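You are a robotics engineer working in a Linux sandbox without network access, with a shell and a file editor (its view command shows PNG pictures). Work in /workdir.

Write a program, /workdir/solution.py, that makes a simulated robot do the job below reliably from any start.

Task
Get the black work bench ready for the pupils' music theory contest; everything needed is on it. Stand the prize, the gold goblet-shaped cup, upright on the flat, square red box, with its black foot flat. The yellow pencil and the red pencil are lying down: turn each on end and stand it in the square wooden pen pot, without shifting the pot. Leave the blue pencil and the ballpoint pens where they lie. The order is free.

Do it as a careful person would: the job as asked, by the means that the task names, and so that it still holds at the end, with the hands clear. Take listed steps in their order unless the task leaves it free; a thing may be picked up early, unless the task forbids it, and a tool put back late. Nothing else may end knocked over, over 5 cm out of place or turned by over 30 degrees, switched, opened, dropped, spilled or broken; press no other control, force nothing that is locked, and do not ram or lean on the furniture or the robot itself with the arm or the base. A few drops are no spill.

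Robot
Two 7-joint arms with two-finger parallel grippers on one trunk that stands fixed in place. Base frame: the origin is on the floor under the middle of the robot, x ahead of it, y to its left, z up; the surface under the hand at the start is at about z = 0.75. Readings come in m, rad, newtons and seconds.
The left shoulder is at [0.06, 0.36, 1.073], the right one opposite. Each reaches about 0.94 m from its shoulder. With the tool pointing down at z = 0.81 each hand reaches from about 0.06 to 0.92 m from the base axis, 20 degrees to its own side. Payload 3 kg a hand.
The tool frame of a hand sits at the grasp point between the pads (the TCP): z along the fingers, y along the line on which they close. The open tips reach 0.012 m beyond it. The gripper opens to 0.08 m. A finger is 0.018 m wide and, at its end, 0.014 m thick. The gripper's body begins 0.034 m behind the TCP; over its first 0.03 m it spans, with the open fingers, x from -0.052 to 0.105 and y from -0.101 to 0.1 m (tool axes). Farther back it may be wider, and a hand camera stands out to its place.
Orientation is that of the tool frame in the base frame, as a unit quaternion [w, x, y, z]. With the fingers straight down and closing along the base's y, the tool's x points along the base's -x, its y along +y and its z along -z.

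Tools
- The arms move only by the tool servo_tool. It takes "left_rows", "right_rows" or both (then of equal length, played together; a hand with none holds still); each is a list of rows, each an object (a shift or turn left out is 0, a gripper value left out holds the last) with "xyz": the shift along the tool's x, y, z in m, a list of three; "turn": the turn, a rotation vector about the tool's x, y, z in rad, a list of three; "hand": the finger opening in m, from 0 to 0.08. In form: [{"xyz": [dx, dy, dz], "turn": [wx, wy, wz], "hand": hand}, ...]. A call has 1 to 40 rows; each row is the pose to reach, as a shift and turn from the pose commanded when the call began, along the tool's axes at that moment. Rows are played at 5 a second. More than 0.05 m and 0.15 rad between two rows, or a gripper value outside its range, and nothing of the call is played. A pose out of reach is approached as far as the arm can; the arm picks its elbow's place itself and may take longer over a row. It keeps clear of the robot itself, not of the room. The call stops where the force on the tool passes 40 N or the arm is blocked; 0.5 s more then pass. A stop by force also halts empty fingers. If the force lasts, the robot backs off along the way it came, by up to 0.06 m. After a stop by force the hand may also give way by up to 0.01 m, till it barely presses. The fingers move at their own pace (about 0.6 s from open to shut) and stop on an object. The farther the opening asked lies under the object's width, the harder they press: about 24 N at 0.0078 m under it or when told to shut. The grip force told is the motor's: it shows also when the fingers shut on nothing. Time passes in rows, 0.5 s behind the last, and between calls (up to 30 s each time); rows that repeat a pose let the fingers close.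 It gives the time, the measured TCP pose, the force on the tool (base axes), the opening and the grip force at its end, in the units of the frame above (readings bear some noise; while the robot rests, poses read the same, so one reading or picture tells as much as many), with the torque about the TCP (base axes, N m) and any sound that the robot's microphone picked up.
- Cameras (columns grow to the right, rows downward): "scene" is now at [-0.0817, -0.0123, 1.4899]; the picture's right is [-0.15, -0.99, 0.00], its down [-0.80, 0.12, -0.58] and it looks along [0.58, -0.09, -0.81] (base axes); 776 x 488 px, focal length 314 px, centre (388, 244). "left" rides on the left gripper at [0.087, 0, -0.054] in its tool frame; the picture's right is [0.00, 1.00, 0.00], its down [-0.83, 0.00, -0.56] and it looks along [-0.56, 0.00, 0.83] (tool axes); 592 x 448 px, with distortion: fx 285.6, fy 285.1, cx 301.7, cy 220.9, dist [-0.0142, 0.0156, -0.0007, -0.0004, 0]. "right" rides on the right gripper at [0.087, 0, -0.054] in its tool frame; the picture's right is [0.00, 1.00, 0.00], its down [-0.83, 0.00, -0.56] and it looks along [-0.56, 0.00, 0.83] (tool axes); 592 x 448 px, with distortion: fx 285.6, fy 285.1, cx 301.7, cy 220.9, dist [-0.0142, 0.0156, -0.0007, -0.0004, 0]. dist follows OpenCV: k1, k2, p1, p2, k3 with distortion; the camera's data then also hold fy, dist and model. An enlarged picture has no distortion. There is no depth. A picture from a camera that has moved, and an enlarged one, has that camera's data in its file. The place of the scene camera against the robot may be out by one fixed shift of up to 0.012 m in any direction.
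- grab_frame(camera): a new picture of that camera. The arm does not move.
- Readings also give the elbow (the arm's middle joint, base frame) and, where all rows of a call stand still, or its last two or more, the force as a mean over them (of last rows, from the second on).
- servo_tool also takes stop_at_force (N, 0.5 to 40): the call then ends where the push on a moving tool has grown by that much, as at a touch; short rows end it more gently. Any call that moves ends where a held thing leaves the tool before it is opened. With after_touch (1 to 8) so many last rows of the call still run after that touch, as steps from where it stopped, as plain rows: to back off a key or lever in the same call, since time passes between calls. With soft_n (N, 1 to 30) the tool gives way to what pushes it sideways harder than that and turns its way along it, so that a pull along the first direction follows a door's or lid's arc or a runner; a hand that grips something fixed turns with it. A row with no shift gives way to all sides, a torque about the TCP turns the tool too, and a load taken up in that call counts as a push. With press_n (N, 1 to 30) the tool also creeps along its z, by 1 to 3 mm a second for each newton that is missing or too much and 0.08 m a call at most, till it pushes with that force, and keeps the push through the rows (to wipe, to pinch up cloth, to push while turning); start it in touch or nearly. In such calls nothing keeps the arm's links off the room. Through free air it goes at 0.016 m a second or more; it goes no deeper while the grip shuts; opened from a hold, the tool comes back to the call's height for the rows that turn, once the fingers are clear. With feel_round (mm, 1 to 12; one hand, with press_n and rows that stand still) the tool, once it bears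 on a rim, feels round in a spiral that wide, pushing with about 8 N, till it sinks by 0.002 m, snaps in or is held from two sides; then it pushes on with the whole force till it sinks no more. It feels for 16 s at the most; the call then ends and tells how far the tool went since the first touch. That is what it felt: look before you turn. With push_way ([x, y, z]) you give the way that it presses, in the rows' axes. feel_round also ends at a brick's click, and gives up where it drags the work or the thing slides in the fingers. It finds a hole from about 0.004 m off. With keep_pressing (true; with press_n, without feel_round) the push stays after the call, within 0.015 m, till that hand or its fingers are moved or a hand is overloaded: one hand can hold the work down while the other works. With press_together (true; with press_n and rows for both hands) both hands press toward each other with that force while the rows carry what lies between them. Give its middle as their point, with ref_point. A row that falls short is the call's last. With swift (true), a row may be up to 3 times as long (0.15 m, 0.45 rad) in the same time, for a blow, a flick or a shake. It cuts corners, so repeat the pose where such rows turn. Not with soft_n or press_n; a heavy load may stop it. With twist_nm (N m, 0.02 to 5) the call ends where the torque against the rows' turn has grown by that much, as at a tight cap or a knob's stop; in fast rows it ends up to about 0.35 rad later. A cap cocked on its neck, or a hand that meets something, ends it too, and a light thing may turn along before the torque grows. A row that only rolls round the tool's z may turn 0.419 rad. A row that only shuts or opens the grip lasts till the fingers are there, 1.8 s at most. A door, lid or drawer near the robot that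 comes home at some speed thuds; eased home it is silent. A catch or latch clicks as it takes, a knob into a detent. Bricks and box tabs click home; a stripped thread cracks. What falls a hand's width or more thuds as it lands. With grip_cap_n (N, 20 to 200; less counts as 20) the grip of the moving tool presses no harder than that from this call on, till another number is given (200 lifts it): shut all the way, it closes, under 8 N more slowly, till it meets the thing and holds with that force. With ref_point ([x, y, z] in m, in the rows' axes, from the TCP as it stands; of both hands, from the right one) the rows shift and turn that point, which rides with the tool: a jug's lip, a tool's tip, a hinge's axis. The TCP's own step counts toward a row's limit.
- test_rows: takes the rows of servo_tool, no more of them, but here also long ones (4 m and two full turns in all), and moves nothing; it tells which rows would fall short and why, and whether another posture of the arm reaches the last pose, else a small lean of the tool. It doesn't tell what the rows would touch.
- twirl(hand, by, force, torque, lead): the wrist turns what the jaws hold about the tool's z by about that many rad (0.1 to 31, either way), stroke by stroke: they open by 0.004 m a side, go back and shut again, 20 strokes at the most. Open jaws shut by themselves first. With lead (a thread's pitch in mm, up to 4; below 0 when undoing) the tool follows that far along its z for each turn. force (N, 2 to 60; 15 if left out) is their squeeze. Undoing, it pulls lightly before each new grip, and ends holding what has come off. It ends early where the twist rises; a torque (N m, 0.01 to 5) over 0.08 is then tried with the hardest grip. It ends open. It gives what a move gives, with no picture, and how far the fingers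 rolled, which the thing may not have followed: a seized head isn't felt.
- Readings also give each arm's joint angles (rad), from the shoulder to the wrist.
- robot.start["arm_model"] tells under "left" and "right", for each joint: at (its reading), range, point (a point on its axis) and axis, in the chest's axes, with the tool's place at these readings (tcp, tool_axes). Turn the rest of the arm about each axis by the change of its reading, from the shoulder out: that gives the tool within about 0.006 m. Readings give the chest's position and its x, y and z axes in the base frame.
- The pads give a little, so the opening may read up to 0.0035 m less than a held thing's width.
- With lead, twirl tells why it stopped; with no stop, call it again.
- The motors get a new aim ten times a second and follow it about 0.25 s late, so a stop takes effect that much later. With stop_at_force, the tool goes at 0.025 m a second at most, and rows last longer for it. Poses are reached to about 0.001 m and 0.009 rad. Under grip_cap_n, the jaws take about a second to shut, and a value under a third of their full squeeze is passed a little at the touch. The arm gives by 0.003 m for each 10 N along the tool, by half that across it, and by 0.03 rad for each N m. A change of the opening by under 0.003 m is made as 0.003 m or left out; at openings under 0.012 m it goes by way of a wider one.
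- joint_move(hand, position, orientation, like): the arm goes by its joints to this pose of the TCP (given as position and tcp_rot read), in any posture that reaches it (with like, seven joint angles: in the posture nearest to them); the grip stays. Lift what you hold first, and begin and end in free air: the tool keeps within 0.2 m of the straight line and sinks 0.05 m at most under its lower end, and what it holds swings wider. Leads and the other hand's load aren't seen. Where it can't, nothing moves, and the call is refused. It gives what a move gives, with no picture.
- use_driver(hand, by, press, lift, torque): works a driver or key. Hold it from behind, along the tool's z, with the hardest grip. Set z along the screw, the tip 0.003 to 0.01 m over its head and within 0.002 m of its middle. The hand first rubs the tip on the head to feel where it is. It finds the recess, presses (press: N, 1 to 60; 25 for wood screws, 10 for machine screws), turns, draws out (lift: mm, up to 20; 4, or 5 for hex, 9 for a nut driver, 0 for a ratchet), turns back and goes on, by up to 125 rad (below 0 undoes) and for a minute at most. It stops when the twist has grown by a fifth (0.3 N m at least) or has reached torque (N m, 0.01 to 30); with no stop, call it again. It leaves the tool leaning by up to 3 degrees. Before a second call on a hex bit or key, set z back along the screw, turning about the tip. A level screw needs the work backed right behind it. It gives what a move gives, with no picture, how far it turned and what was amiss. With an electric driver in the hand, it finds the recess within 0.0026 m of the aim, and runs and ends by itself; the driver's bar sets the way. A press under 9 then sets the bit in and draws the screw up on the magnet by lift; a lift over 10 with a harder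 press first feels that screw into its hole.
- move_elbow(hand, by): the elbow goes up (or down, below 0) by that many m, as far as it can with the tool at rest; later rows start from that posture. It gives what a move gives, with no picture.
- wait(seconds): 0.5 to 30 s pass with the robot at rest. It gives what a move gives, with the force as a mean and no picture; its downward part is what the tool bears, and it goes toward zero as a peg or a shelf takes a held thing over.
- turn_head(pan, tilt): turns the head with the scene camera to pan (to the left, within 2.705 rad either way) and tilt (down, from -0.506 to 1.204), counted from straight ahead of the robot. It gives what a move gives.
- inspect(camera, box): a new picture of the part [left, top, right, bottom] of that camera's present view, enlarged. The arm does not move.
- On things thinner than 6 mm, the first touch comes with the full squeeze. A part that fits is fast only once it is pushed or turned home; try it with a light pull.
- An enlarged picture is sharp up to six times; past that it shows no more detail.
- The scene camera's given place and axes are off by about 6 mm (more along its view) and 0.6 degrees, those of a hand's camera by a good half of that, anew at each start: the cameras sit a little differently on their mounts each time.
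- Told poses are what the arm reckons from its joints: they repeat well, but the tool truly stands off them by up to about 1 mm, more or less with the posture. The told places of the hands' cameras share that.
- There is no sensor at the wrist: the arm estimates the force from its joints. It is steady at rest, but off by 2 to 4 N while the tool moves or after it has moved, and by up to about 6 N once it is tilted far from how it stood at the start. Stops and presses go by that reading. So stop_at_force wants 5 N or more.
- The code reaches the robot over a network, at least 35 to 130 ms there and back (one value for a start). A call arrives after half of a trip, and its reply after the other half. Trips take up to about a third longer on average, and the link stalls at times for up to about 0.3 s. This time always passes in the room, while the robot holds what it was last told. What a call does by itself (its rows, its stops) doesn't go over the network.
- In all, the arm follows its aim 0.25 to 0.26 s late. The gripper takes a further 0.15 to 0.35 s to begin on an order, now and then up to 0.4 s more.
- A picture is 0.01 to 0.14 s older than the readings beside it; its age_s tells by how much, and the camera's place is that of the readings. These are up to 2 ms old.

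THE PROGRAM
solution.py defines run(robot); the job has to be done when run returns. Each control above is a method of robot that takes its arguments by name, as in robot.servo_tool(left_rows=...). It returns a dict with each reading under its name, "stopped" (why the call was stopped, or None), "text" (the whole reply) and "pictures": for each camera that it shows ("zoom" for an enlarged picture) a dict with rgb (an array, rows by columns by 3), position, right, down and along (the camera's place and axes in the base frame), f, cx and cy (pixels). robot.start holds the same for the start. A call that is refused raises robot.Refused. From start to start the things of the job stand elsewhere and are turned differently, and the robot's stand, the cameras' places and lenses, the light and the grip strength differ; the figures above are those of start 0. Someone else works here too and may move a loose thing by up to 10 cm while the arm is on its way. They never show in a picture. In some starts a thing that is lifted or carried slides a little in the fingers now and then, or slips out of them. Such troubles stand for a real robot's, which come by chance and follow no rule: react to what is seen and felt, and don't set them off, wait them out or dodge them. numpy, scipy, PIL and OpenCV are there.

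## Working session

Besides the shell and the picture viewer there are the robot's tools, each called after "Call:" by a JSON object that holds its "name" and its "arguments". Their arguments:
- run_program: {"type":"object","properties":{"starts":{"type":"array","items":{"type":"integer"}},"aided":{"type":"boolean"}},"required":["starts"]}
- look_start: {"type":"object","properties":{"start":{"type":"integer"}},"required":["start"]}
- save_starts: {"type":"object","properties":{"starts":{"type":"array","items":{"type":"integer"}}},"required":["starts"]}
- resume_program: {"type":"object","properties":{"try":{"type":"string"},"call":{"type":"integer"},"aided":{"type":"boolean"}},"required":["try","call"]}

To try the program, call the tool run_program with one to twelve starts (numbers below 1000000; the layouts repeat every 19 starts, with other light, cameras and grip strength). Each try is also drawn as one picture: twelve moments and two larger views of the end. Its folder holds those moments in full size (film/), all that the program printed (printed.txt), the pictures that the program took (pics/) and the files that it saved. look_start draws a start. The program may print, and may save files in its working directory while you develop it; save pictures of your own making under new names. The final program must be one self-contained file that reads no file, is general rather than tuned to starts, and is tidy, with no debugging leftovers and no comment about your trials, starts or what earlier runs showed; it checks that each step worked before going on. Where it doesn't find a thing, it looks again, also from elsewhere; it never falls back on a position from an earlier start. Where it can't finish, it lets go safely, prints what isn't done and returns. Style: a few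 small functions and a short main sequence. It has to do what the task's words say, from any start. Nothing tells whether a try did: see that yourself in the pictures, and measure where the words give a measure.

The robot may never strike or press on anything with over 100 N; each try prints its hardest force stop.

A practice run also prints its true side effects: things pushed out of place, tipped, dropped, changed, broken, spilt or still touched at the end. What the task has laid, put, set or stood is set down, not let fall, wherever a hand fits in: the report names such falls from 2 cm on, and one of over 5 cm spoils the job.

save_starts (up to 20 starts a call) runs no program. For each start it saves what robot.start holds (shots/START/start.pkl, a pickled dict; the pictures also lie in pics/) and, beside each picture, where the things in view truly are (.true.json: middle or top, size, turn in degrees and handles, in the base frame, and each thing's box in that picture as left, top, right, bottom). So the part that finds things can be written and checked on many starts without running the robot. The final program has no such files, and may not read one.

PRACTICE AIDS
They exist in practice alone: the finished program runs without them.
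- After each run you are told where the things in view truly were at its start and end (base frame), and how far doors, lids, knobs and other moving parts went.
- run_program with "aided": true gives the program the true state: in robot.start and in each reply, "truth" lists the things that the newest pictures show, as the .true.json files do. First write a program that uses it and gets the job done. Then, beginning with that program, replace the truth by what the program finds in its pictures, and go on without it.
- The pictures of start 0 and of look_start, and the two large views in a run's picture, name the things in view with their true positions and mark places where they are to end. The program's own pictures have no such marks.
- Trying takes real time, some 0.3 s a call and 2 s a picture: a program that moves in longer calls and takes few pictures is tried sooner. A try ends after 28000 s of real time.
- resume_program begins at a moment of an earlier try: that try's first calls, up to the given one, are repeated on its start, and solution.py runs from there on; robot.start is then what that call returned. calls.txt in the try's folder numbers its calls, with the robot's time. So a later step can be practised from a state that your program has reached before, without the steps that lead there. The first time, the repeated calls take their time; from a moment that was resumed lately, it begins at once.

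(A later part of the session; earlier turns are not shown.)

Call:
{"name": "run_program", "arguments": {"starts": [10,7,12], "aided": true}}

```text
start 10: the program ran to its end; ended at 209 s after 143 calls; force stops 0; side effects: none; picture: runs/013_start10/film.png
truly, at the start (base frame, m): cup trophy middle [0.533, 0.126, 0.85], turned -44.0 degrees; medal box middle [0.556, -0.116, 0.767], turned -71.0 degrees; pencil middle [0.81, 0.252, 0.754], turned -6.0 degrees; pencil middle [0.81, 0.217, 0.754], turned -2.0 degrees; battery tester test key middle [0.763, -0.12, 0.774], slid to -0.0 (shut 0.0, open 0.003); pen pot middle [0.64, 0.13, 0.795], turned 0.0 degrees; air conditioner remote battery cover middle [0.754, 0.04, 0.78], turned to 0.0 degrees (shut 0.0, open 115.0); battery tester middle [0.798, -0.12, 0.761], turned -90.0 degrees; mobile phone home key middle [0.766, -0.257, 0.759], slid to -0.0 (shut 0.0, open 0.001); battery tester bay spring middle [0.83, -0.095, 0.768], slid to -0.0 (shut 0.0, open 0.003); air conditioner remote timer key middle [0.802, 0.024, 0.774], slid to -0.0 (shut 0.0, open 0.003); air conditioner remote cooler key middle [0.802, 0.056, 0.774], slid to -0.0 (shut 0.0, open 0.003); air conditioner remote swing key middle [0.826, 0.024, 0.774], slid to -0.0 (shut 0.0, open 0.003); air conditioner remote middle [0.82, 0.04, 0.761], turned -90.0 degrees; air conditioner remote warmer key middle [0.826, 0.056, 0.774], slid to -0.0 (shut 0.0, open 0.003); mobile phone middle [0.83, -0.25, 0.754], turned -84.0 degrees
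truly, at the end (base frame, m): cup trophy middle [0.555, -0.115, 0.885], turned -44.0 degrees; medal box middle [0.556, -0.116, 0.767], turned -71.0 degrees; pencil middle [0.673, 0.163, 0.834], turned -133.0 degrees; pencil middle [0.607, 0.155, 0.835], turned -18.0 degrees; label printer power key middle [0.774, -0.394, 0.776], slid to -0.0 (shut 0.0, open 0.003); label printer clear key middle [0.774, -0.44, 0.776], slid to -0.0 (shut 0.0, open 0.003); label printer letter z key middle [0.799, -0.392, 0.776], slid to -0.0 (shut 0.0, open 0.003); label printer letter x key middle [0.799, -0.409, 0.776], slid to -0.0 (shut 0.0, open 0.003); label printer letter c key middle [0.799, -0.426, 0.776], slid to -0.0 (shut 0.0, open 0.003); label printer letter a key middle [0.817, -0.387, 0.776], slid to -0.0 (shut 0.0, open 0.003); label printer letter v key middle [0.799, -0.443, 0.776], slid to -0.0 (shut 0.0, open 0.003); label printer letter s key middle [0.817, -0.404, 0.776], slid to -0.0 (shut 0.0, open 0.003); label printer letter d key middle [0.817, -0.421, 0.776], slid to -0.0 (shut 0.0, open 0.003); label printer letter f key middle [0.817, -0.438, 0.776], slid to -0.0 (shut 0.0, open 0.003); label printer letter q key middle [0.835, -0.382, 0.776], slid to -0.0 (shut 0.0, open 0.003); label printer letter w key middle [0.835, -0.399, 0.776], slid to -0.0 (shut 0.0, open 0.003)
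truly, parts that move: battery tester test key slides from 0 (shut) to 3 (open) mm: -0 at the start, -0 to -0 on the way, -0 at the end; air conditioner remote battery cover turns from 0 (shut) to 115 (open) degrees: 0 at the start, 0 to 0 on the way, 0 at the end; mobile phone home key slides from 0 (shut) to 1 (open) mm: -0 at the start, -0 to -0 on the way, -0 at the end; battery tester bay spring slides from 0 (shut) to 3 (open) mm: -0 at the start, -0 to -0 on the way, -0 at the end; air conditioner remote timer key slides from 0 (shut) to 3 (open) mm: -0 at the start, -0 to -0 on the way, -0 at the end; air conditioner remote cooler key slides from 0 (shut) to 3 (open) mm: -0 at the start, -0 to -0 on the way, -0 at the end; air conditioner remote swing key slides from 0 (shut) to 3 (open) mm: -0 at the start, -0 to -0 on the way, -0 at the end; air conditioner remote warmer key slides from 0 (shut) to 3 (open) mm: -0 at the start, -0 to -0 on the way, -0 at the end
208s All in place.

start 7: the program ran to its end; ended at 452 s after 263 calls; force stops 0; side effects: medal box was pushed out of place; picture: runs/013_start7/film.png
truly, at the start (base frame, m): cup trophy middle [0.422, -0.07, 0.85], turned -131.0 degrees; medal box middle [0.584, -0.435, 0.767], turned -167.0 degrees; pencil middle [0.71, 0.152, 0.754], turned -6.0 degrees; pen pot top [0.54, 0.03, 0.755], turned 0.0 degrees; pencil middle [0.71, 0.117, 0.754], turned -2.0 degrees; pen pot middle [0.54, 0.03, 0.795], turned 0.0 degrees; pencil middle [0.71, 0.082, 0.754], turned 2.0 degrees; mobile phone home key middle [0.666, -0.357, 0.759], slid to -0.0 (shut 0.0, open 0.001); battery tester test key middle [0.663, -0.22, 0.774], slid to -0.0 (shut 0.0, open 0.003); label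 printer power key middle [0.674, -0.494, 0.776], slid to -0.0 (shut 0.0, open 0.003); battery tester middle [0.698, -0.22, 0.761], turned -90.0 degrees; label printer letter z key middle [0.699, -0.492, 0.776], slid to -0.0 (shut 0.0, open 0.003); mobile phone middle [0.73, -0.35, 0.754], turned -84.0 degrees; label printer letter a key middle [0.717, -0.487, 0.776], slid to -0.0 (shut 0.0, open 0.003); label printer letter x key middle [0.699, -0.509, 0.776], slid to -0.0 (shut 0.0, open 0.003); label printer letter q key middle [0.735, -0.482, 0.776], slid to -0.0 (shut 0.0, open 0.003)
truly, at the end (base frame, m): cup trophy middle [0.598, -0.517, 0.885], turned -135.0 degrees; medal box middle [0.6, -0.518, 0.767], turned -160.0 degrees; pencil middle [0.573, 0.054, 0.835], turned -163.0 degrees; pencil middle [0.507, 0.062, 0.834], turned -53.0 degrees; mobile phone home key middle [0.666, -0.357, 0.759], slid to -0.0 (shut 0.0, open 0.001); label printer power key middle [0.674, -0.494, 0.776], slid to -0.0 (shut 0.0, open 0.003); mobile phone middle [0.73, -0.35, 0.754], turned -84.0 degrees; battery tester test key middle [0.663, -0.22, 0.774], slid to -0.0 (shut 0.0, open 0.003); battery tester middle [0.698, -0.22, 0.761], turned -90.0 degrees; label printer battery cover middle [0.802, -0.505, 0.782], turned to 0.0 degrees (shut 0.0, open 115.0); battery tester bay spring middle [0.73, -0.195, 0.768], slid to -0.0 (shut 0.0, open 0.003); label printer middle [0.762, -0.56, 0.771], turned -90.0 degrees; label printer print key middle [0.674, -0.615, 0.776], slid to -0.0 (shut 0.0, open 0.003); headphones middle [0.572, 0.595, 0.77], turned 100.0 degrees
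truly, parts that move: mobile phone home key slides from 0 (shut) to 1 (open) mm: -0 at the start, -0 to -0 on the way, -0 at the end; battery tester test key slides from 0 (shut) to 3 (open) mm: -0 at the start, -0 to -0 on the way, -0 at the end; label printer power key slides from 0 (shut) to 3 (open) mm: -0 at the start, -0 to -0 on the way, -0 at the end; label printer letter z key slides from 0 (shut) to 3 (open) mm: -0 at the start, -0 to -0 on the way, -0 at the end; label printer letter a key slides from 0 (shut) to 3 (open) mm: -0 at the start, -0 to -0 on the way, -0 at the end; label printer letter x key slides from 0 (shut) to 3 (open) mm: -0 at the start, -0 to -0 on the way, -0 at the end; label printer letter q key slides from 0 (shut) to 3 (open) mm: -0 at the start, -0 to -0 on the way, -0 at the end; label printer letter s key slides from 0 (shut) to 3 (open) mm: -0 at the start, -0 to -0 on the way, -0 at the end
66s While placing the cup: stopped in row 6 (right hand): the held thing left the tool; the commanded pose is now 
187s While placing the red pencil: the red pencil has been moved
251s While placing the cup: stopped in row 8 (right hand): the held thing left the tool; the commanded pose is now 
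365s While placing the cup: stopped in row 6 (right hand): the held thing left the tool; the commanded pose is now 
452s All in place.

start 12: the program ran to its end; ended at 355 s after 230 calls; force stops 0; side effects: none; picture: runs/013_start12/film.png
truly, at the start (base frame, m): cup trophy middle [0.519, -0.112, 0.85], turned -153.0 degrees; medal box middle [0.64, -0.319, 0.767], turned -131.0 degrees; pencil middle [0.81, 0.152, 0.754], turned -6.0 degrees; pen pot top [0.64, 0.03, 0.755], turned 0.0 degrees; pencil middle [0.81, 0.117, 0.754], turned -2.0 degrees; pen pot middle [0.64, 0.03, 0.795], turned 0.0 degrees; mobile phone home key middle [0.766, -0.357, 0.759], slid to -0.0 (shut 0.0, open 0.001); battery tester test key middle [0.763, -0.22, 0.774], slid to -0.0 (shut 0.0, open 0.003); label printer power key middle [0.774, -0.494, 0.776], slid to -0.0 (shut 0.0, open 0.003); label printer letter z key middle [0.799, -0.492, 0.776], slid to -0.0 (shut 0.0, open 0.003); label printer letter x key middle [0.799, -0.509, 0.776], slid to -0.0 (shut 0.0, open 0.003); label printer clear key middle [0.774, -0.54, 0.776], slid to -0.0 (shut 0.0, open 0.003); label printer letter a key middle [0.817, -0.487, 0.776], slid to -0.0 (shut 0.0, open 0.003); mobile phone middle [0.83, -0.35, 0.754], turned -84.0 degrees; battery tester middle [0.798, -0.22, 0.761], turned -90.0 degrees; label printer letter c key middle [0.799, -0.526, 0.776], slid to -0.0 (shut 0.0, open 0.003)
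truly, at the end (base frame, m): cup trophy middle [0.639, -0.322, 0.885], turned -153.0 degrees; medal box middle [0.64, -0.319, 0.767], turned -131.0 degrees; pencil middle [0.672, 0.062, 0.834], turned -132.0 degrees; pencil middle [0.607, 0.055, 0.835], turned -17.0 degrees; mobile phone home key middle [0.766, -0.357, 0.759], slid to -0.0 (shut 0.0, open 0.001); label printer power key middle [0.774, -0.494, 0.776], slid to -0.0 (shut 0.0, open 0.003); battery tester test key middle [0.763, -0.22, 0.774], slid to -0.0 (shut 0.0, open 0.003); label printer letter z key middle [0.799, -0.492, 0.776], slid to -0.0 (shut 0.0, open 0.003); label printer letter a key middle [0.817, -0.487, 0.776], slid to -0.0 (shut 0.0, open 0.003); label printer letter x key middle [0.799, -0.509, 0.776], slid to -0.0 (shut 0.0, open 0.003); mobile phone middle [0.83, -0.35, 0.754], turned -84.0 degrees; label printer letter s key middle [0.817, -0.504, 0.776], slid to -0.0 (shut 0.0, open 0.003); label printer clear key middle [0.774, -0.54, 0.776], slid to -0.0 (shut 0.0, open 0.003); label printer letter q key middle [0.835, -0.482, 0.776], slid to -0.0 (shut 0.0, open 0.003); label printer letter c key middle [0.799, -0.526, 0.776], slid to -0.0 (shut 0.0, open 0.003); battery tester middle [0.798, -0.22, 0.761], turned -90.0 degrees
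truly, parts that move: mobile phone home key slides from 0 (shut) to 1 (open) mm: -0 at the start, -0 to -0 on the way, -0 at the end; battery tester test key slides from 0 (shut) to 3 (open) mm: -0 at the start, -0 to -0 on the way, -0 at the end; label printer power key slides from 0 (shut) to 3 (open) mm: -0 at the start, -0 to -0 on the way, -0 at the end; label printer letter z key slides from 0 (shut) to 3 (open) mm: -0 at the start, -0 to -0 on the way, -0 at the end; label printer letter x key slides from 0 (shut) to 3 (open) mm: -0 at the start, -0 to -0 on the way, -0 at the end; label printer clear key slides from 0 (shut) to 3 (open) mm: -0 at the start, -0 to -0 on the way, -0 at the end; label printer letter a key slides from 0 (shut) to 3 (open) mm: -0 at the start, -0 to -0 on the way, -0 at the end; label printer letter c key slides from 0 (shut) to 3 (open) mm: -0 at the start, -0 to -0 on the way, -0 at the end
67s While placing the cup: stopped in row 6 (right hand): the held thing left the tool; the commanded pose is now 
187s While placing the red pencil: the red pencil has been moved
321s While placing the red pencil: the red pencil is not seen in its place
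355s All in place.
```

```bash
cd /workdir && ls dev runs && cat dev/p1_head.py dev/p2_pictures.py
```

```text
dev:
aided1.py
bench.py
build.sh
col.py
data.py
draw.py
exp1.py
exp2.py
exp3.py
exp4.py
head.py
p1_head.py
p2_pictures.py
p3_find.py
p4_robot.py
p5_task.py
pics.py
prog.py
prog_v1.py
show.sh
t1.py
t2.py
t3.py
t4.py
t5.py
vision.py
vision_old.py
wrap.py

runs:
002_start11
003_start11
004_start10
004_start11
004_start12
004_start2
004_start4
004_start7
005_start12
005_start2
005_start7
006_start12
007_start11
007_start12
007_start2
008_start11
008_start12
008_start4
008_start7
009_start11
009_start12
009_start2
009_start4
010_start11
010_start12
010_start2
011_start10
011_start4
011_start5
011_start7
012_start11
012_start12
012_start2
013_start10
013_start12
013_start7
"""Stand the gold cup on the red box, and the yellow and the red pencil in the pen pot.

A hand's pose is (x, y, z, yaw, tilt, roll), angles in degrees: at 0, 0, 0 the fingers point down and
close along y; a tilt above 0 swings the hand's camera down. The pot and the box are given as bodies,
(x, y, z, rotation vector); the cup and the pencils by their two ends, the upper one first.
"""
from contextlib import suppress
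from itertools import combinations, product

import cv2
import numpy as np
from scipy.optimize import least_squares, minimize
from scipy.spatial.transform import Rotation as Rot

UP = np.array([0.0, 0.0, 1.0])
BENCH, ABOVE_ALL = 0.75, 1.02
CUP_H, CUP_R, FOOT_R = 0.2, 0.036, 0.044
BOX_H, BOX_HALF = 0.035, 0.045
POT_H, POT_HALF, POT_WALL = 0.09, 0.0425, 0.005
PAINT, CONE = 0.14, 0.02  # a pencil's painted length and its bare tip
OPEN, CUP_GRIP, PENCIL_OPENING, PENCIL_RELEASE = 0.08, 0.061, 0.02, 0.036
THINGS = {"pot": "the pen pot", "box": "the red box", "cup": "the cup", "yellow": "the yellow pencil", "red": "the red pencil"}
ATTEMPTS = 10

# hue range in degrees, saturation range, and the chroma from which a pixel counts in full
COLOURS = {"red": ((-14, 11), (0.3, 0.95), 0.2), "yellow": ((37, 72), (0.3, 0.95), 0.25),
           "gold": ((18, 54), (0.55, 1.2), 0.05), "wood": ((13, 34), (0.3, 0.8), 0.02)}

# poses of the left hand, mirrored for the right one; the last is out of the other hand's way
VIEWPOINTS = np.array([[0.52, 0.15, 1.13, 0, 5, 0], [0.68, 0.16, 1.1, -80, -30, 0],
                       [0.76, 0.14, 1.12, -165, -30, 0], [0.66, 0.36, 1.13, -90, 5, 0]])


class Retry(Exception):
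    """A step did not work out."""


def require(condition, problem):
    if not condition:
        raise Retry(problem)


# ---------------------------------------------------------------- geometry

def unit(v):
    return v / (np.linalg.norm(v, axis=-1, keepdims=True) + 1e-12)


def distance(a, b):
    return np.linalg.norm(a - b, axis=-1)


def lean(ends):
    return np.degrees(np.arccos(np.clip(unit(ends[0] - ends[1])[2], -1, 1)))


def lattice(low, high, step):
    """Points that fill a cuboid."""
    ticks = [np.linspace(a, b, int((b - a) / step + 1.5)) for a, b in zip(low, high)]
    return np.stack(np.meshgrid(*ticks), -1).reshape(-1, len(low))


def block(half, low, high, step):
    return lattice((-half, -half, low), (half, half, high), step)


def rings(*radii_and_heights):
    turns = np.linspace(0, 2 * np.pi, 32, endpoint=False)
    return np.array([(r * np.cos(a), r * np.sin(a), z) for r, z in radii_and_heights for a in turns])


def placed(points, body):
    return Rot.from_rotvec(body[3:]).apply(points) + body[:3]


def body_along(ends):
    """The body at the first end whose z axis points away from the second."""
    return np.r_[ends[0], Rot.align_vectors([ends[0] - ends[1]], [UP])[0].as_rotvec()]


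def attitude(pose):
    return Rot.from_euler("ZXY", [pose[3], pose[5], 180 - pose[4]], degrees=True)


def in_base(points, pose):
    return attitude(pose).apply(points) + pose[:3]


def in_hand(points, pose):
    return attitude(pose).inv().apply(points - pose[:3])


def raised(pose, by):
    return pose + [0, 0, by, 0, 0, 0]


def hand_shape(opening):
    """Fingers, body, rear box, camera and wrist, as points in the tool's axes."""
    finger = lattice((-0.009, opening / 2, -0.034), (0.009, opening / 2 + 0.014, 0.012), 0.004)
    return np.vstack([finger, finger * [1, -1, 1], lattice((-0.022, -0.102, -0.1), (0.022, 0.102, -0.034), 0.008),
                      lattice((-0.052, -0.02, -0.085), (-0.03, 0.02, -0.05), 0.008),
                      lattice((0.07, -0.016, -0.075), (0.105, 0.016, -0.042), 0.008), block(0.042, -0.2, -0.1, 0.014)])


def solid(name, thing):
    """Points that fill a thing."""
    if name == "box":
        return placed(block(BOX_HALF, 0, BOX_H, 0.003), thing)
    if name == "pot":
        points = block(POT_HALF, 0, POT_H, 0.0025)
        return placed(points[np.abs(points[:, :2]).max(1) > POT_HALF - POT_WALL - 0.001], thing)
    points = block(FOOT_R, -CUP_H, 0, 0.004) if name == "cup" else block(0.002, -PAINT - CONE, CONE, 0.002)
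    return placed(points[np.hypot(points[:, 0], points[:, 1]) <= FOOT_R], body_along(thing))


class Relief:
    """The height of whatever stands on the bench, on a grid."""
    CELL, CORNER, SHAPE = 0.002, np.array([0.1, -0.8]), (550, 800)

    def __init__(self, points):
        self.heights = {0: np.zeros(self.SHAPE, np.float32)}
        np.maximum.at(self.heights[0], self.cells(points), points[:, 2])

    def cells(self, points):
        return tuple(np.clip(np.rint((points[:, :2] - self.CORNER) / self.CELL).astype(int), 0, np.array(self.SHAPE) - 1).T)

    def under(self, points, margin):
        """The height of what stands below each point, with a margin all round it."""
        if margin not in self.heights:
            size = 2 * round(margin / self.CELL) + 1
            self.heights[margin] = cv2.dilate(self.heights[0], cv2.getStructuringElement(cv2.MORPH_ELLIPSE, (size, size)))
        return self.heights[margin][self.cells(points)] + margin

    def room(self, points):
        """The widest margin with which points can come straight down to where they are."""
        return next((gap for gap in (0.02, 0.012, 0.008, 0.004, 0.002) if all(points[:, 2] > self.under(points, gap))), 0)


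# ---------------------------------------------------------------- pictures and their calibration

def band(x, low, high, soft):
    return np.clip(np.minimum(x - low, high - x) / soft + 0.5, 0, 1)


def colour_maps(picture):
    """How much each pixel of the white-balanced picture looks like each thing."""
    rgb = cv2.GaussianBlur(picture.astype(np.float32) / 255, (0, 0), 0.7)
    greys = rgb[(rgb.max(2) > 0.08) & (rgb.max(2) < 0.5) & (rgb.min(2) > 0.65 * rgb.max(2))]
    if len(greys) > 500:
        rgb /= np.median(greys / greys.mean(1, keepdims=True), 0)
    hue, sat, val = cv2.split(cv2.cvtColor(rgb, cv2.COLOR_RGB2HSV))
    maps = {name: band((hue + 180) % 360 - 180, *hues, 5) * band(sat, *sats, 0.12) * np.minimum(sat * val / chroma, 1)
            for name, (hues, sats, chroma) in COLOURS.items()}
    return dict(maps, grey=rgb.mean(2), warm=(rgb[..., 0] - rgb[..., 2]) / (rgb[..., 0] + rgb[..., 2] + 0.15),
                clutter=np.maximum(sat * val / 0.15, (val - np.median(val)) / 0.35))


class View:
    """An undistorted picture with its camera's pose."""

    def __init__(self, camera, picture, error):
        self.camera, self.maps = camera, colour_maps(picture["rgb"])
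        self.f, self.centre = picture["f"], np.array([picture["cx"], picture["cy"]]) - 0.5
        self.told = np.array(picture["position"]), np.array([picture[k] for k in ("right", "down", "along")])
        self.correct(error)

    def correct(self, error):
        """Allow for a mounting error: a shift and a turn in the camera's own axes."""
        self.origin = self.told[0] + error[:3] @ self.told[1]
        self.axes = Rot.from_rotvec(error[3:]).as_matrix() @ self.told[1]

    def project(self, points):
        local = (points - self.origin) @ self.axes.T
        return local[..., :2] / np.maximum(local[..., 2:], 1e-3) * self.f + self.centre

    def rays(self, pixels):
        return unit((pixels - self.centre) / self.f @ self.axes[:2] + self.axes[2])

    def at_height(self, pixels, z):
        rays = self.rays(pixels)
        return self.origin + rays * ((z - self.origin[2]) / rays[:, 2])[..., None]

    def read(self, name, pixels):
        """Values of a map at pixels; NaN outside the picture."""
        rows = pixels.astype(np.float32).reshape(-1, pixels.shape[-2], 2)
        return cv2.remap(self.maps[name], rows, None, cv2.INTER_LINEAR, borderValue=np.nan).reshape(pixels.shape[:-1])

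    def sample(self, name, points):
        return self.read(name, self.project(points))


def bench_grid(step, height):
    x, y = np.meshgrid(np.arange(0.25, 1.05, step), np.arange(-0.58, 0.5, step))
    return np.dstack([x, y, np.full_like(x, BENCH + height)])


def cluttered(views, plane):
    """Where no view shows bare bench."""
    return np.fmin.reduce([view.sample("clutter", plane) for view in views]) > 0.5


def from_above(view, plane):
    """The fine detail of a picture laid on a plane, and where the picture covers the plane."""
    top = view.sample("grey", plane)
    covered, top = np.uint8(np.isfinite(top)), cv2.GaussianBlur(np.nan_to_num(top), (0, 0), 1.0)
    detail = top - cv2.GaussianBlur(top, (0, 0), 8)
    detail /= np.sqrt(cv2.GaussianBlur(detail ** 2, (0, 0), 12)) + 0.02
    return np.uint8(np.clip(128 + 50 * detail, 0, 255)), cv2.erode(covered, np.ones((21, 21)))


def matches(views):
    """For each pair of views, the pixels that show the same details, and which of them are bare bench."""
    plane = bench_grid(0.001, 0.008)
    bare = cv2.dilate(np.uint8(cluttered(views, plane)), np.ones((41, 41))) == 0
    for (a, top_a, cover_a), (b, top_b, cover_b) in combinations([(v, *from_above(v, plane)) for v in views], 2):
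        here = cv2.goodFeaturesToTrack(top_a, 300, 0.03, 8, mask=cover_a & cover_b, blockSize=7)
        if here is None:
            continue
        there, _, error = cv2.calcOpticalFlowPyrLK(top_a, top_b, here, None, winSize=(17, 17), maxLevel=2)
        back = cv2.calcOpticalFlowPyrLK(top_b, top_a, there, None, winSize=(17, 17), maxLevel=2)[0]
        good = (distance(back, here)[:, 0] < 0.3) & (error[:, 0] < 16)
        points = [plane[0, 0] + 0.001 * cells[good, 0] @ np.eye(2, 3) for cells in (here, there)]
        yield a, a.project(points[0]), b, b.project(points[1]), bare.T[tuple(here[good, 0].astype(int).T)]


def match_errors(a, pixels_a, b, pixels_b, bare):
    """How far the rays of matched pixels miss each other; for bare bench also on the bench's plane."""
    gaps = unit(np.cross(a.rays(pixels_a), b.rays(pixels_b))) @ (b.origin - a.origin)
    return np.r_[gaps, (a.at_height(pixels_a, BENCH) - b.at_height(pixels_b, BENCH))[bare, :2].ravel()]


def calibrate(views):
    """The mounting error of each camera: the one that makes the rays of matched details meet."""
    pairs, cameras = list(matches(views)), sorted({view.camera for view in views})
    usual = np.array([0.004, 0.004, 0.008, 0.008, 0.008, 0.008])

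    def misfit(x, scale):
        for view in views:
            view.correct(x.reshape(-1, 6)[cameras.index(view.camera)] * usual)
        errors = np.concatenate([match_errors(*pair) for pair in pairs]) / scale
        return np.r_[np.sign(errors) * np.sqrt(np.log1p(errors ** 2)), x]

    x = np.zeros(6 * len(cameras))
    for scale in (0.003, 0.0006):
        x = least_squares(misfit, x, args=[scale], ftol=1e-5).x
    return dict(zip(cameras, x.reshape(-1, 6) * usual))
```

```bash
cd /workdir && cat dev/p3_find.py dev/p4_robot.py
```

```text
# ---------------------------------------------------------------- finding things

# a body's colour and its convex parts, each with the weight of its outline
LOOKS = {"pot": ("wood", [(block(POT_HALF, 0, POT_H, 0.07), 1)]), "box": ("red", [(block(BOX_HALF, 0, BOX_H, 0.07), 1)]),
         "cup": ("gold", [(rings((CUP_R, 0), (0.0305, -0.078), (0.006, -0.1)), 0.7),
                          (rings((0.0055, -0.1), (0.0055, -0.155)), 0.15), (rings((0.0055, -0.155), (0.02, -0.165)), 0.15)])}
SLIDING, TURNING, FREE = np.array([[1, 1, 0, 0, 0, 0], [1, 1, 0, 0, 0, 20], [1, 1, 1, 15, 15, 0]])


def climb(score, x, steps):
    """The parameters near x with the best score; those whose step is 0 stay as they are."""
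    moves = np.diag(steps)[np.nonzero(steps)]
    options = {"initial_simplex": np.eye(len(moves) + 1, len(moves), -1), "xatol": 0.05, "fatol": 2e-3}
    return x + minimize(lambda k: -score(x + k @ moves), 0 * moves[:, 0], method="Nelder-Mead", options=options).x @ moves


def contrast(corners, view, colour, reach):
    """How much more of a colour lies within reach inside a convex outline than outside it."""
    hull = cv2.convexHull(view.project(corners).astype(np.float32))[:, 0].astype(float)
    hull = np.vstack([hull, hull[:1]])
    length = np.r_[0, np.cumsum(distance(hull[1:], hull[:-1]))]
    edge = np.column_stack([np.interp(np.linspace(0, length[-1], 121), length, hull[:, k]) for k in (0, 1)])
    along = np.diff(edge, axis=0)
    out = unit(along[:, ::-1] * [1, -1]) * max(1.5, reach * view.f / distance(corners[0], view.origin))
    values = view.read(colour, edge[:-1] + along / 2 + np.linspace(-1, 1, 6)[:, None, None] * out)
    return np.nansum(values[:3].mean(0) - values[3:].mean(0)) / 120


def outline_fits(parts, body, views, colour, reach):
    parts = [(placed(corners, body), weight) for corners, weight in parts]
    return np.array([sum(weight * contrast(corners, view, colour, reach) for corners, weight in parts) for view in views])


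def refine(parts, body, freedom, views, colour, reach):
    """Fit a body's outline to the views, the near ones above all."""
    weights = np.array([0.4 / distance(view.origin, body[:3]) for view in views])
    return climb(lambda b: weights @ outline_fits(parts, b, views, colour, reach), body, freedom * reach)


def polish(name, body, freedom, views):
    """The exact pose of a body that is roughly known, and how well each view shows it."""
    colour, parts = LOOKS[name]
    for channel, reach in ((colour, 0.008), ("warm", 0.004), ("warm", 0.002)):
        body = refine(parts, body, freedom, views, channel, reach)
    return body, outline_fits(parts, body, views, colour, 0.008)


def search(name, views, postures, freedom, near=None):
    """Like polish, from a search in each (height, rotation) over the whole bench or near a place."""
    colour, (main, *_), guesses = *LOOKS[name], []
    inside = np.random.default_rng(0).dirichlet(np.full(len(main[0]), 2 / len(main[0])), 30) @ main[0]
    for height, rotation in postures:
        spots = bench_grid(0.012, height).reshape(-1, 3)
        spots = spots if near is None else spots[distance(spots[:, :2], near[:2]) < 0.13]
        points = spots[:, None] + Rot.from_rotvec(rotation).apply(inside)
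        cover = np.nansum([view.sample(colour, points) for view in views], (0, 2))
        for _ in range(3):
            spot = spots[cover.argmax()]
            cover[distance(spots, spot) < 0.06] = -1
            guesses.append(np.r_[spot, rotation])
        guesses += [] if near is None else [np.r_[near[:2], spot[2], rotation]]

    def fit(body):
        return outline_fits([main], body, views, colour, 0.02).sum()

    guesses = sorted(guesses, key=fit)[-5 if near is None else -2:]
    return polish(name, max((refine([main], body, freedom, views, colour, 0.015) for body in guesses), key=fit), freedom, views)


def shown(fits, views=2):
    """Whether one view shows a thing clearly, and so many at least in part."""
    return max(fits) > 0.35 and sorted(fits)[-views] > 0.15


def find_square(name, views, last):
    """The pot or the box, near where it was last seen or else anywhere."""
    if last is not None:
        body, fits = search(name, views, [(0, last[3:]), (0, last[3:] + 0.8 * UP)], TURNING, near=last)
        if shown(fits, views=1):
            return body
    body, fits = search(name, views, [(0, 0 * UP), (0, 0.8 * UP)], TURNING)
    return body if shown(fits) else None


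def find_cup(views, last, held):
    """The middles of the cup's rim and of its sole, whether it stands, lies or is held."""
    def ends(body):
        return placed(np.outer([0, -CUP_H], UP), body)

    if held:
        body, fits = polish("cup", body_along(last), FREE, views)
        return ends(body) if shown(1.5 * fits) else None
    upright = [(CUP_H + level, 0 * UP) for level in (0, BOX_H)]
    if last is not None:
        body, fits = search("cup", views, upright, SLIDING, near=last[0])
        if fits.mean() > 0.24:
            return ends(body)
    fallen = [(height, angle * np.array([np.cos(way), np.sin(way), 0]))
              for height, angle in ((0.036, 1.55), (0.15, 0.85)) for way in np.arange(8) * np.pi / 4]
    (body, fits), (other, other_fits) = search("cup", views, upright, SLIDING), search("cup", views, fallen + upright, FREE)
    if fits.sum() < 0.8 * other_fits.sum():
        body, fits = other, other_fits
    return ends(body) if shown(1.2 * fits) else None


def stripe(ends, view, colour):
    """How much of each segment (..., 2, 3) is a stripe of a colour, with a bonus where that ends with it."""
    axis, ticks = np.diff(ends, axis=-2), np.r_[-0.04, -0.02, -0.007, 0.007, 0.02, 0.04]
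    points = ends[..., :1, :] + np.r_[np.linspace(0.02, 0.98, 30), ticks, 1 - ticks][:, None] * axis
    side = unit(np.cross(axis, points - view.origin))
    left, *on, right = (view.sample(colour, points + d * side) for d in (-0.008, -0.003, 0, 0.003, 0.008))
    values = np.mean(on, 0) - np.maximum(left, right)
    steps = values[..., 30:].reshape(*values.shape[:-1], 2, 6) @ np.sign(ticks) / 3
    return np.nansum(values[..., :30], -1) / 30 + 0.12 * np.nansum(steps, -1)


def slender_patches(view, colour):
    """The pixels at both ends of the longest slender patches of a colour."""
    patches = []
    for outline in cv2.findContours(np.uint8(view.maps[colour] > 0.4), cv2.RETR_EXTERNAL, cv2.CHAIN_APPROX_NONE)[0]:
        middle = outline[:, 0].mean(0)
        axes = np.linalg.svd(outline[:, 0] - middle, full_matrices=False)[2]
        spread = (outline[:, 0] - middle) @ axes.T
        if np.ptp(spread[:, 0]) > max(12, 2.5 * np.ptp(spread[:, -1])):
            patches.append(middle + np.outer([spread[:, 0].min(), spread[:, 0].max()], axes[0]))
    return sorted(patches, key=lambda ends: -distance(*ends))[:5]


def find_pencil(colour, views, last):
    """Both ends of a pencil's paint, whether it lies, stands or is held."""
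    def fit(ends):
        return sum(stripe(ends, view, colour) for view in views) - 50 * np.maximum(0, BENCH - ends[..., 2].min(-1))

    def whole(ends):
        return ends.mean(0) + np.outer([-PAINT / 2, PAINT / 2], unit(ends[1] - ends[0]))

    def slid(ends):
        options = ends + np.linspace(-0.6, 0.6, 57)[:, None, None] * (ends[1] - ends[0])
        return options[fit(options).argmax()]

    def settled(ends):
        return whole(climb(lambda x: fit(whole(x.reshape(2, 3))), ends.ravel(), [0.003] * 6).reshape(2, 3))

    heights, guesses = lattice([BENCH] * 2, [ABOVE_ALL] * 2, 0.006), [] if last is None else [slid(settled(last))]
    for view, patch in ((view, patch) for view in views for patch in slender_patches(view, colour)):
        pieces = view.at_height(patch, heights)
        pieces = pieces[distance(pieces[:, 0], pieces[:, 1]) < PAINT + CONE]
        guesses += [slid(whole(pieces[fit(pieces).argmax()]))] if len(pieces) else []
    if guesses:
        ends = settled(slid(settled(max(guesses, key=fit))))
        if shown([1.5 * stripe(ends, view, colour) for view in views]):
            return ends[np.argsort(-ends[:, 2])]
    return None


def find(name, views, last=None, held=False):
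    """A thing's place in these views, or None."""
    if name == "cup":
        return find_cup(views, last, held)
    return (find_square if name in LOOKS else find_pencil)(name, views, last)


# ---------------------------------------------------------------- the robot

class Arm:
    """One arm. Its moves raise Retry where they end otherwise than asked."""

    def __init__(self, robot, side):
        self.robot, self.side, self.reading = robot, side, robot.start
        self.sign, self.posture = 1 if side == "left" else -1, self.read("joint angles").tolist()
        self.load = self.load_ends = self.picked_at = None

    def read(self, name):
        return np.array(self.reading[f"{self.side}_{name}"])

    def pose_of(self, position, rotation):
        """A pose, with its yaw within the range of this wrist."""
        yaw, roll, pitch = rotation.as_euler("ZXY", degrees=True)
        return np.r_[position, (yaw + 180 + 50 * self.sign) % 360 - 180 - 50 * self.sign, -pitch % 360 - 180, roll]

    @property
    def pose(self):
        return self.pose_of(self.read("position"), Rot.from_quat(np.roll(self.read("tcp_rot"), -1)))

    def viewpoint(self, number):
        return VIEWPOINTS[number] * [1, self.sign, 1, self.sign, 1, 1]

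    def rows(self, poses):
        here, back = self.pose[:3], attitude(self.pose).inv()
        return {f"{self.side}_rows": [{"xyz": back.apply(pose[:3] - here).tolist(),
                                       "turn": (back * attitude(pose)).as_rotvec().tolist()} for pose in poses]}

    def reaches(self, *poses):
        legs = [np.linspace(a, b, 5)[1:] for a, b in zip((self.pose, *poses), poses)]
        try:
            return "fall short" not in self.robot.test_rows(**self.rows(np.vstack(legs)))["text"]
        except self.robot.Refused:
            return False

    def play(self, poses, **options):
        """Play poses as rows, and tell why they were stopped, if they were."""
        for first in range(0, len(poses), 40):
            try:
                self.reading = self.robot.servo_tool(**self.rows(poses[first:first + 40]), **options)
            except self.robot.Refused as refusal:
                raise Retry(refusal)
            if self.reading["stopped"]:
                return self.reading["stopped"]
        require(distance(self.pose[:3], poses[-1, :3]) < 0.006, f"the {self.side} hand fell short")
        return None

    def move(self, *poses, pace=1.0):
        """Move through poses, starting and ending gently."""
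        path = np.vstack([self.pose, *poses])
        legs = np.maximum(distance(path[1:, :3], path[:-1, :3]) / 0.03, distance(path[1:, 3:], path[:-1, 3:]) / 7)
        if legs.sum() > 0.04:
            marks, count = np.r_[0, np.cumsum(legs)], int(legs.sum() / pace) + 3
            steps = np.cumsum([min(k + 1, count - k, 3) for k in range(count)])
            stopped = self.play(np.column_stack([np.interp(steps / steps[-1] * marks[-1], marks, part) for part in path.T]))
            require(not stopped, stopped)

    def creep(self, goal, step):
        """Go slowly to a pose, and tell whether something was in the way: a touch counts once it is felt again."""
        for _ in range(6):
            start = self.pose
            stopped = self.play(np.linspace(start, goal, int(distance(start[:3], goal[:3]) / step) + 3)[1:], stop_at_force=7)
            require(not stopped or "force on the tool" in stopped, stopped)
            if not stopped or distance(self.pose[:3], start[:3]) < 0.002:
                break
        return bool(stopped)

    def descend(self, goal):
        self.creep(goal, 0.005)
        require(distance(self.pose[:3], goal[:3]) < 0.004, f"something is in the way of the {self.side} hand")

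    def touch_down(self, depth):
        return self.creep(raised(self.pose, -depth), 0.002)

    def shape(self):
        """The hand with what it holds, as points in the tool's axes."""
        return np.vstack([hand_shape(self.read("grip_width"))] + ([solid(self.load, self.load_ends)] if self.load else []))

    def route(self, goal, floor):
        """The straight way to a pose, raised wherever a part would be below floor(points)."""
        shape, start = self.shape(), self.pose
        path = np.linspace(start, goal, int(max(distance(start[:3], goal[:3]) / 0.01, distance(start[3:], goal[3:]) / 4)) + 2)
        for pose in path:
            points = in_base(shape, pose)
            pose[2] += max(0, (floor(points) - points[:, 2]).max())
        ticks = np.arange(len(path))
        path[:, 2] = (path[:, 2] - 0.01 * np.maximum(0, np.abs(ticks - ticks[:, None]) - 1)).max(1)
        return [*path, goal]

    def travel(self, goal):
        """Up, across above everything, and down."""
        self.move(*self.route(goal, lambda points: ABOVE_ALL))

    def carry(self, goal, relief, pace):
        """Take the load to a pose, just clear of all that stands on the way."""
        self.move(*self.route(goal, lambda points: np.maximum(relief.under(points, 0.012), BENCH + 0.012)), pace=pace)

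    def fingers(self, opening):
        self.reading = self.robot.servo_tool(**{f"{self.side}_rows": [{"hand": opening}] * 2})
        self.load = None

    def grasp(self, name, ends):
        opening, self.widths = (CUP_GRIP, (CUP_GRIP + 0.003, 0.076)) if name == "cup" else (0.0, (0.003, 0.011))
        self.fingers(opening)
        self.load, self.load_ends, self.picked_at = name, in_hand(ends, self.pose), self.pose
        require(self.holding, f"the {self.side} hand got no good hold")

    @property
    def holding(self):
        return self.load and self.widths[0] < self.read("grip_width") < self.widths[1]

    def release(self):
        self.fingers(OPEN if self.load == "cup" else PENCIL_RELEASE)

    def put_back(self):
        """Set down whatever is still held where it came from."""
        if self.holding:
            with suppress(Retry):
                self.travel(raised(self.picked_at, 0.1))
            with suppress(Retry):
                self.creep(np.r_[self.pose[:2], self.picked_at[2] - 0.002, self.pose[3:]], 0.004)
        if self.load:
            self.release()

    def park(self):
        """Rise, and go out of the way in the arm's first posture."""
        goal = self.viewpoint(-1)
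        with suppress(Retry):
            self.travel(np.r_[self.pose[:2], max(self.pose[2], 1.12), self.pose[3:]])
        with suppress(self.robot.Refused):
            self.reading = self.robot.joint_move(hand=self.side, position=goal[:3].tolist(), like=self.posture,
                                                 orientation=np.roll(attitude(goal).as_quat(), 1).tolist())
        with suppress(Retry):
            self.travel(goal)


class Rig:
    """Both arms, the three cameras, and where the things were last seen."""

    def __init__(self, robot):
        self.robot, self.left, self.right = robot, Arm(robot, "left"), Arm(robot, "right")
        self.errors = dict.fromkeys(("scene", "left", "right"), np.zeros(6))
        self.places, self.clutter, self.failed_grasps = {}, None, []
        robot.turn_head(pan=0.0, tilt=0.8)

    def view(self, camera):
        first = self.robot.start["pictures"][camera]
        box = [0, 0, *first["rgb"].shape[1::-1]]
        if camera == "scene":
            box = [int(first["cx" if k % 2 == 0 else "cy"] + first["f"] * t) for k, t in enumerate((-0.6, -0.42, 0.6, 0.33))]
        return View(camera, self.robot.inspect(camera=camera, box=box)["pictures"]["zoom"], self.errors[camera])

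    def place(self, name):
        require(name in self.places, f"{THINGS[name]} is not in view")
        return self.places[name]

    def update(self, names, views, held=None):
        for name in names:
            found = find(name, views, self.places.pop(name, None), name == held)
            if found is not None:
                self.places[name] = found

    def look(self, *names, held=None):
        """Find these things anew, without moving."""
        self.update(names, [self.view(camera) for camera in self.errors], held)
        return [self.place(name) for name in names]

    def take_stock(self, views):
        """Find all things, and note where anything else lies about: that counts as 3 cm high."""
        self.update(THINGS, views)
        plane = bench_grid(Relief.CELL, 0.004)
        clutter, self.clutter = plane[cluttered(views, plane)], np.empty((0, 3))
        self.clutter = clutter[self.relief().under(clutter, 0.006) < BENCH] + 0.026 * UP

    def relief(self, but=None):
        return Relief(np.vstack([self.clutter] + [solid(name, place) for name, place in self.places.items() if name != but]))

    def overview(self):
        self.left.park()
        self.right.park()
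        self.take_stock([self.view(camera) for camera in self.errors])

    def survey(self):
        """Look from many sides, and calibrate the cameras on these pictures."""
        views = []
        self.left.park()
        self.right.park()
        for arm in (self.left, self.right):
            for number in range(len(VIEWPOINTS)):
                with suppress(Retry):
                    arm.travel(arm.viewpoint(number))
                views.append(self.view(arm.side))
        views.append(self.view("scene"))
        self.errors.update(calibrate(views))
        self.take_stock(views)

    def line_up(self, arm, target, plan, height, pace):
        """Bring the load to a height above the pose that plan() gives, till a new look at it and its target agrees."""
        goal = plan()
        for _ in range(5):
            arm.carry(raised(goal, height), self.relief(but=arm.load), pace)
            self.places[arm.load] = expected = in_base(arm.load_ends, arm.pose)
            ends, _ = self.look(arm.load, target, held=arm.load)
            ends = nearest_first(ends, expected[0])
            require(distance(ends[0], arm.pose[:3]) < 0.06, f"{THINGS[arm.load]} is not in the hand")
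            arm.load_ends, before = in_hand(ends, arm.pose), goal
            goal = plan()
            if distance(goal[:3], before[:3]) < 0.01 and distance(goal[3:], before[3:]) < 6:
                arm.move(raised(goal, height))
                return goal
        raise Retry("the looks do not agree")
```

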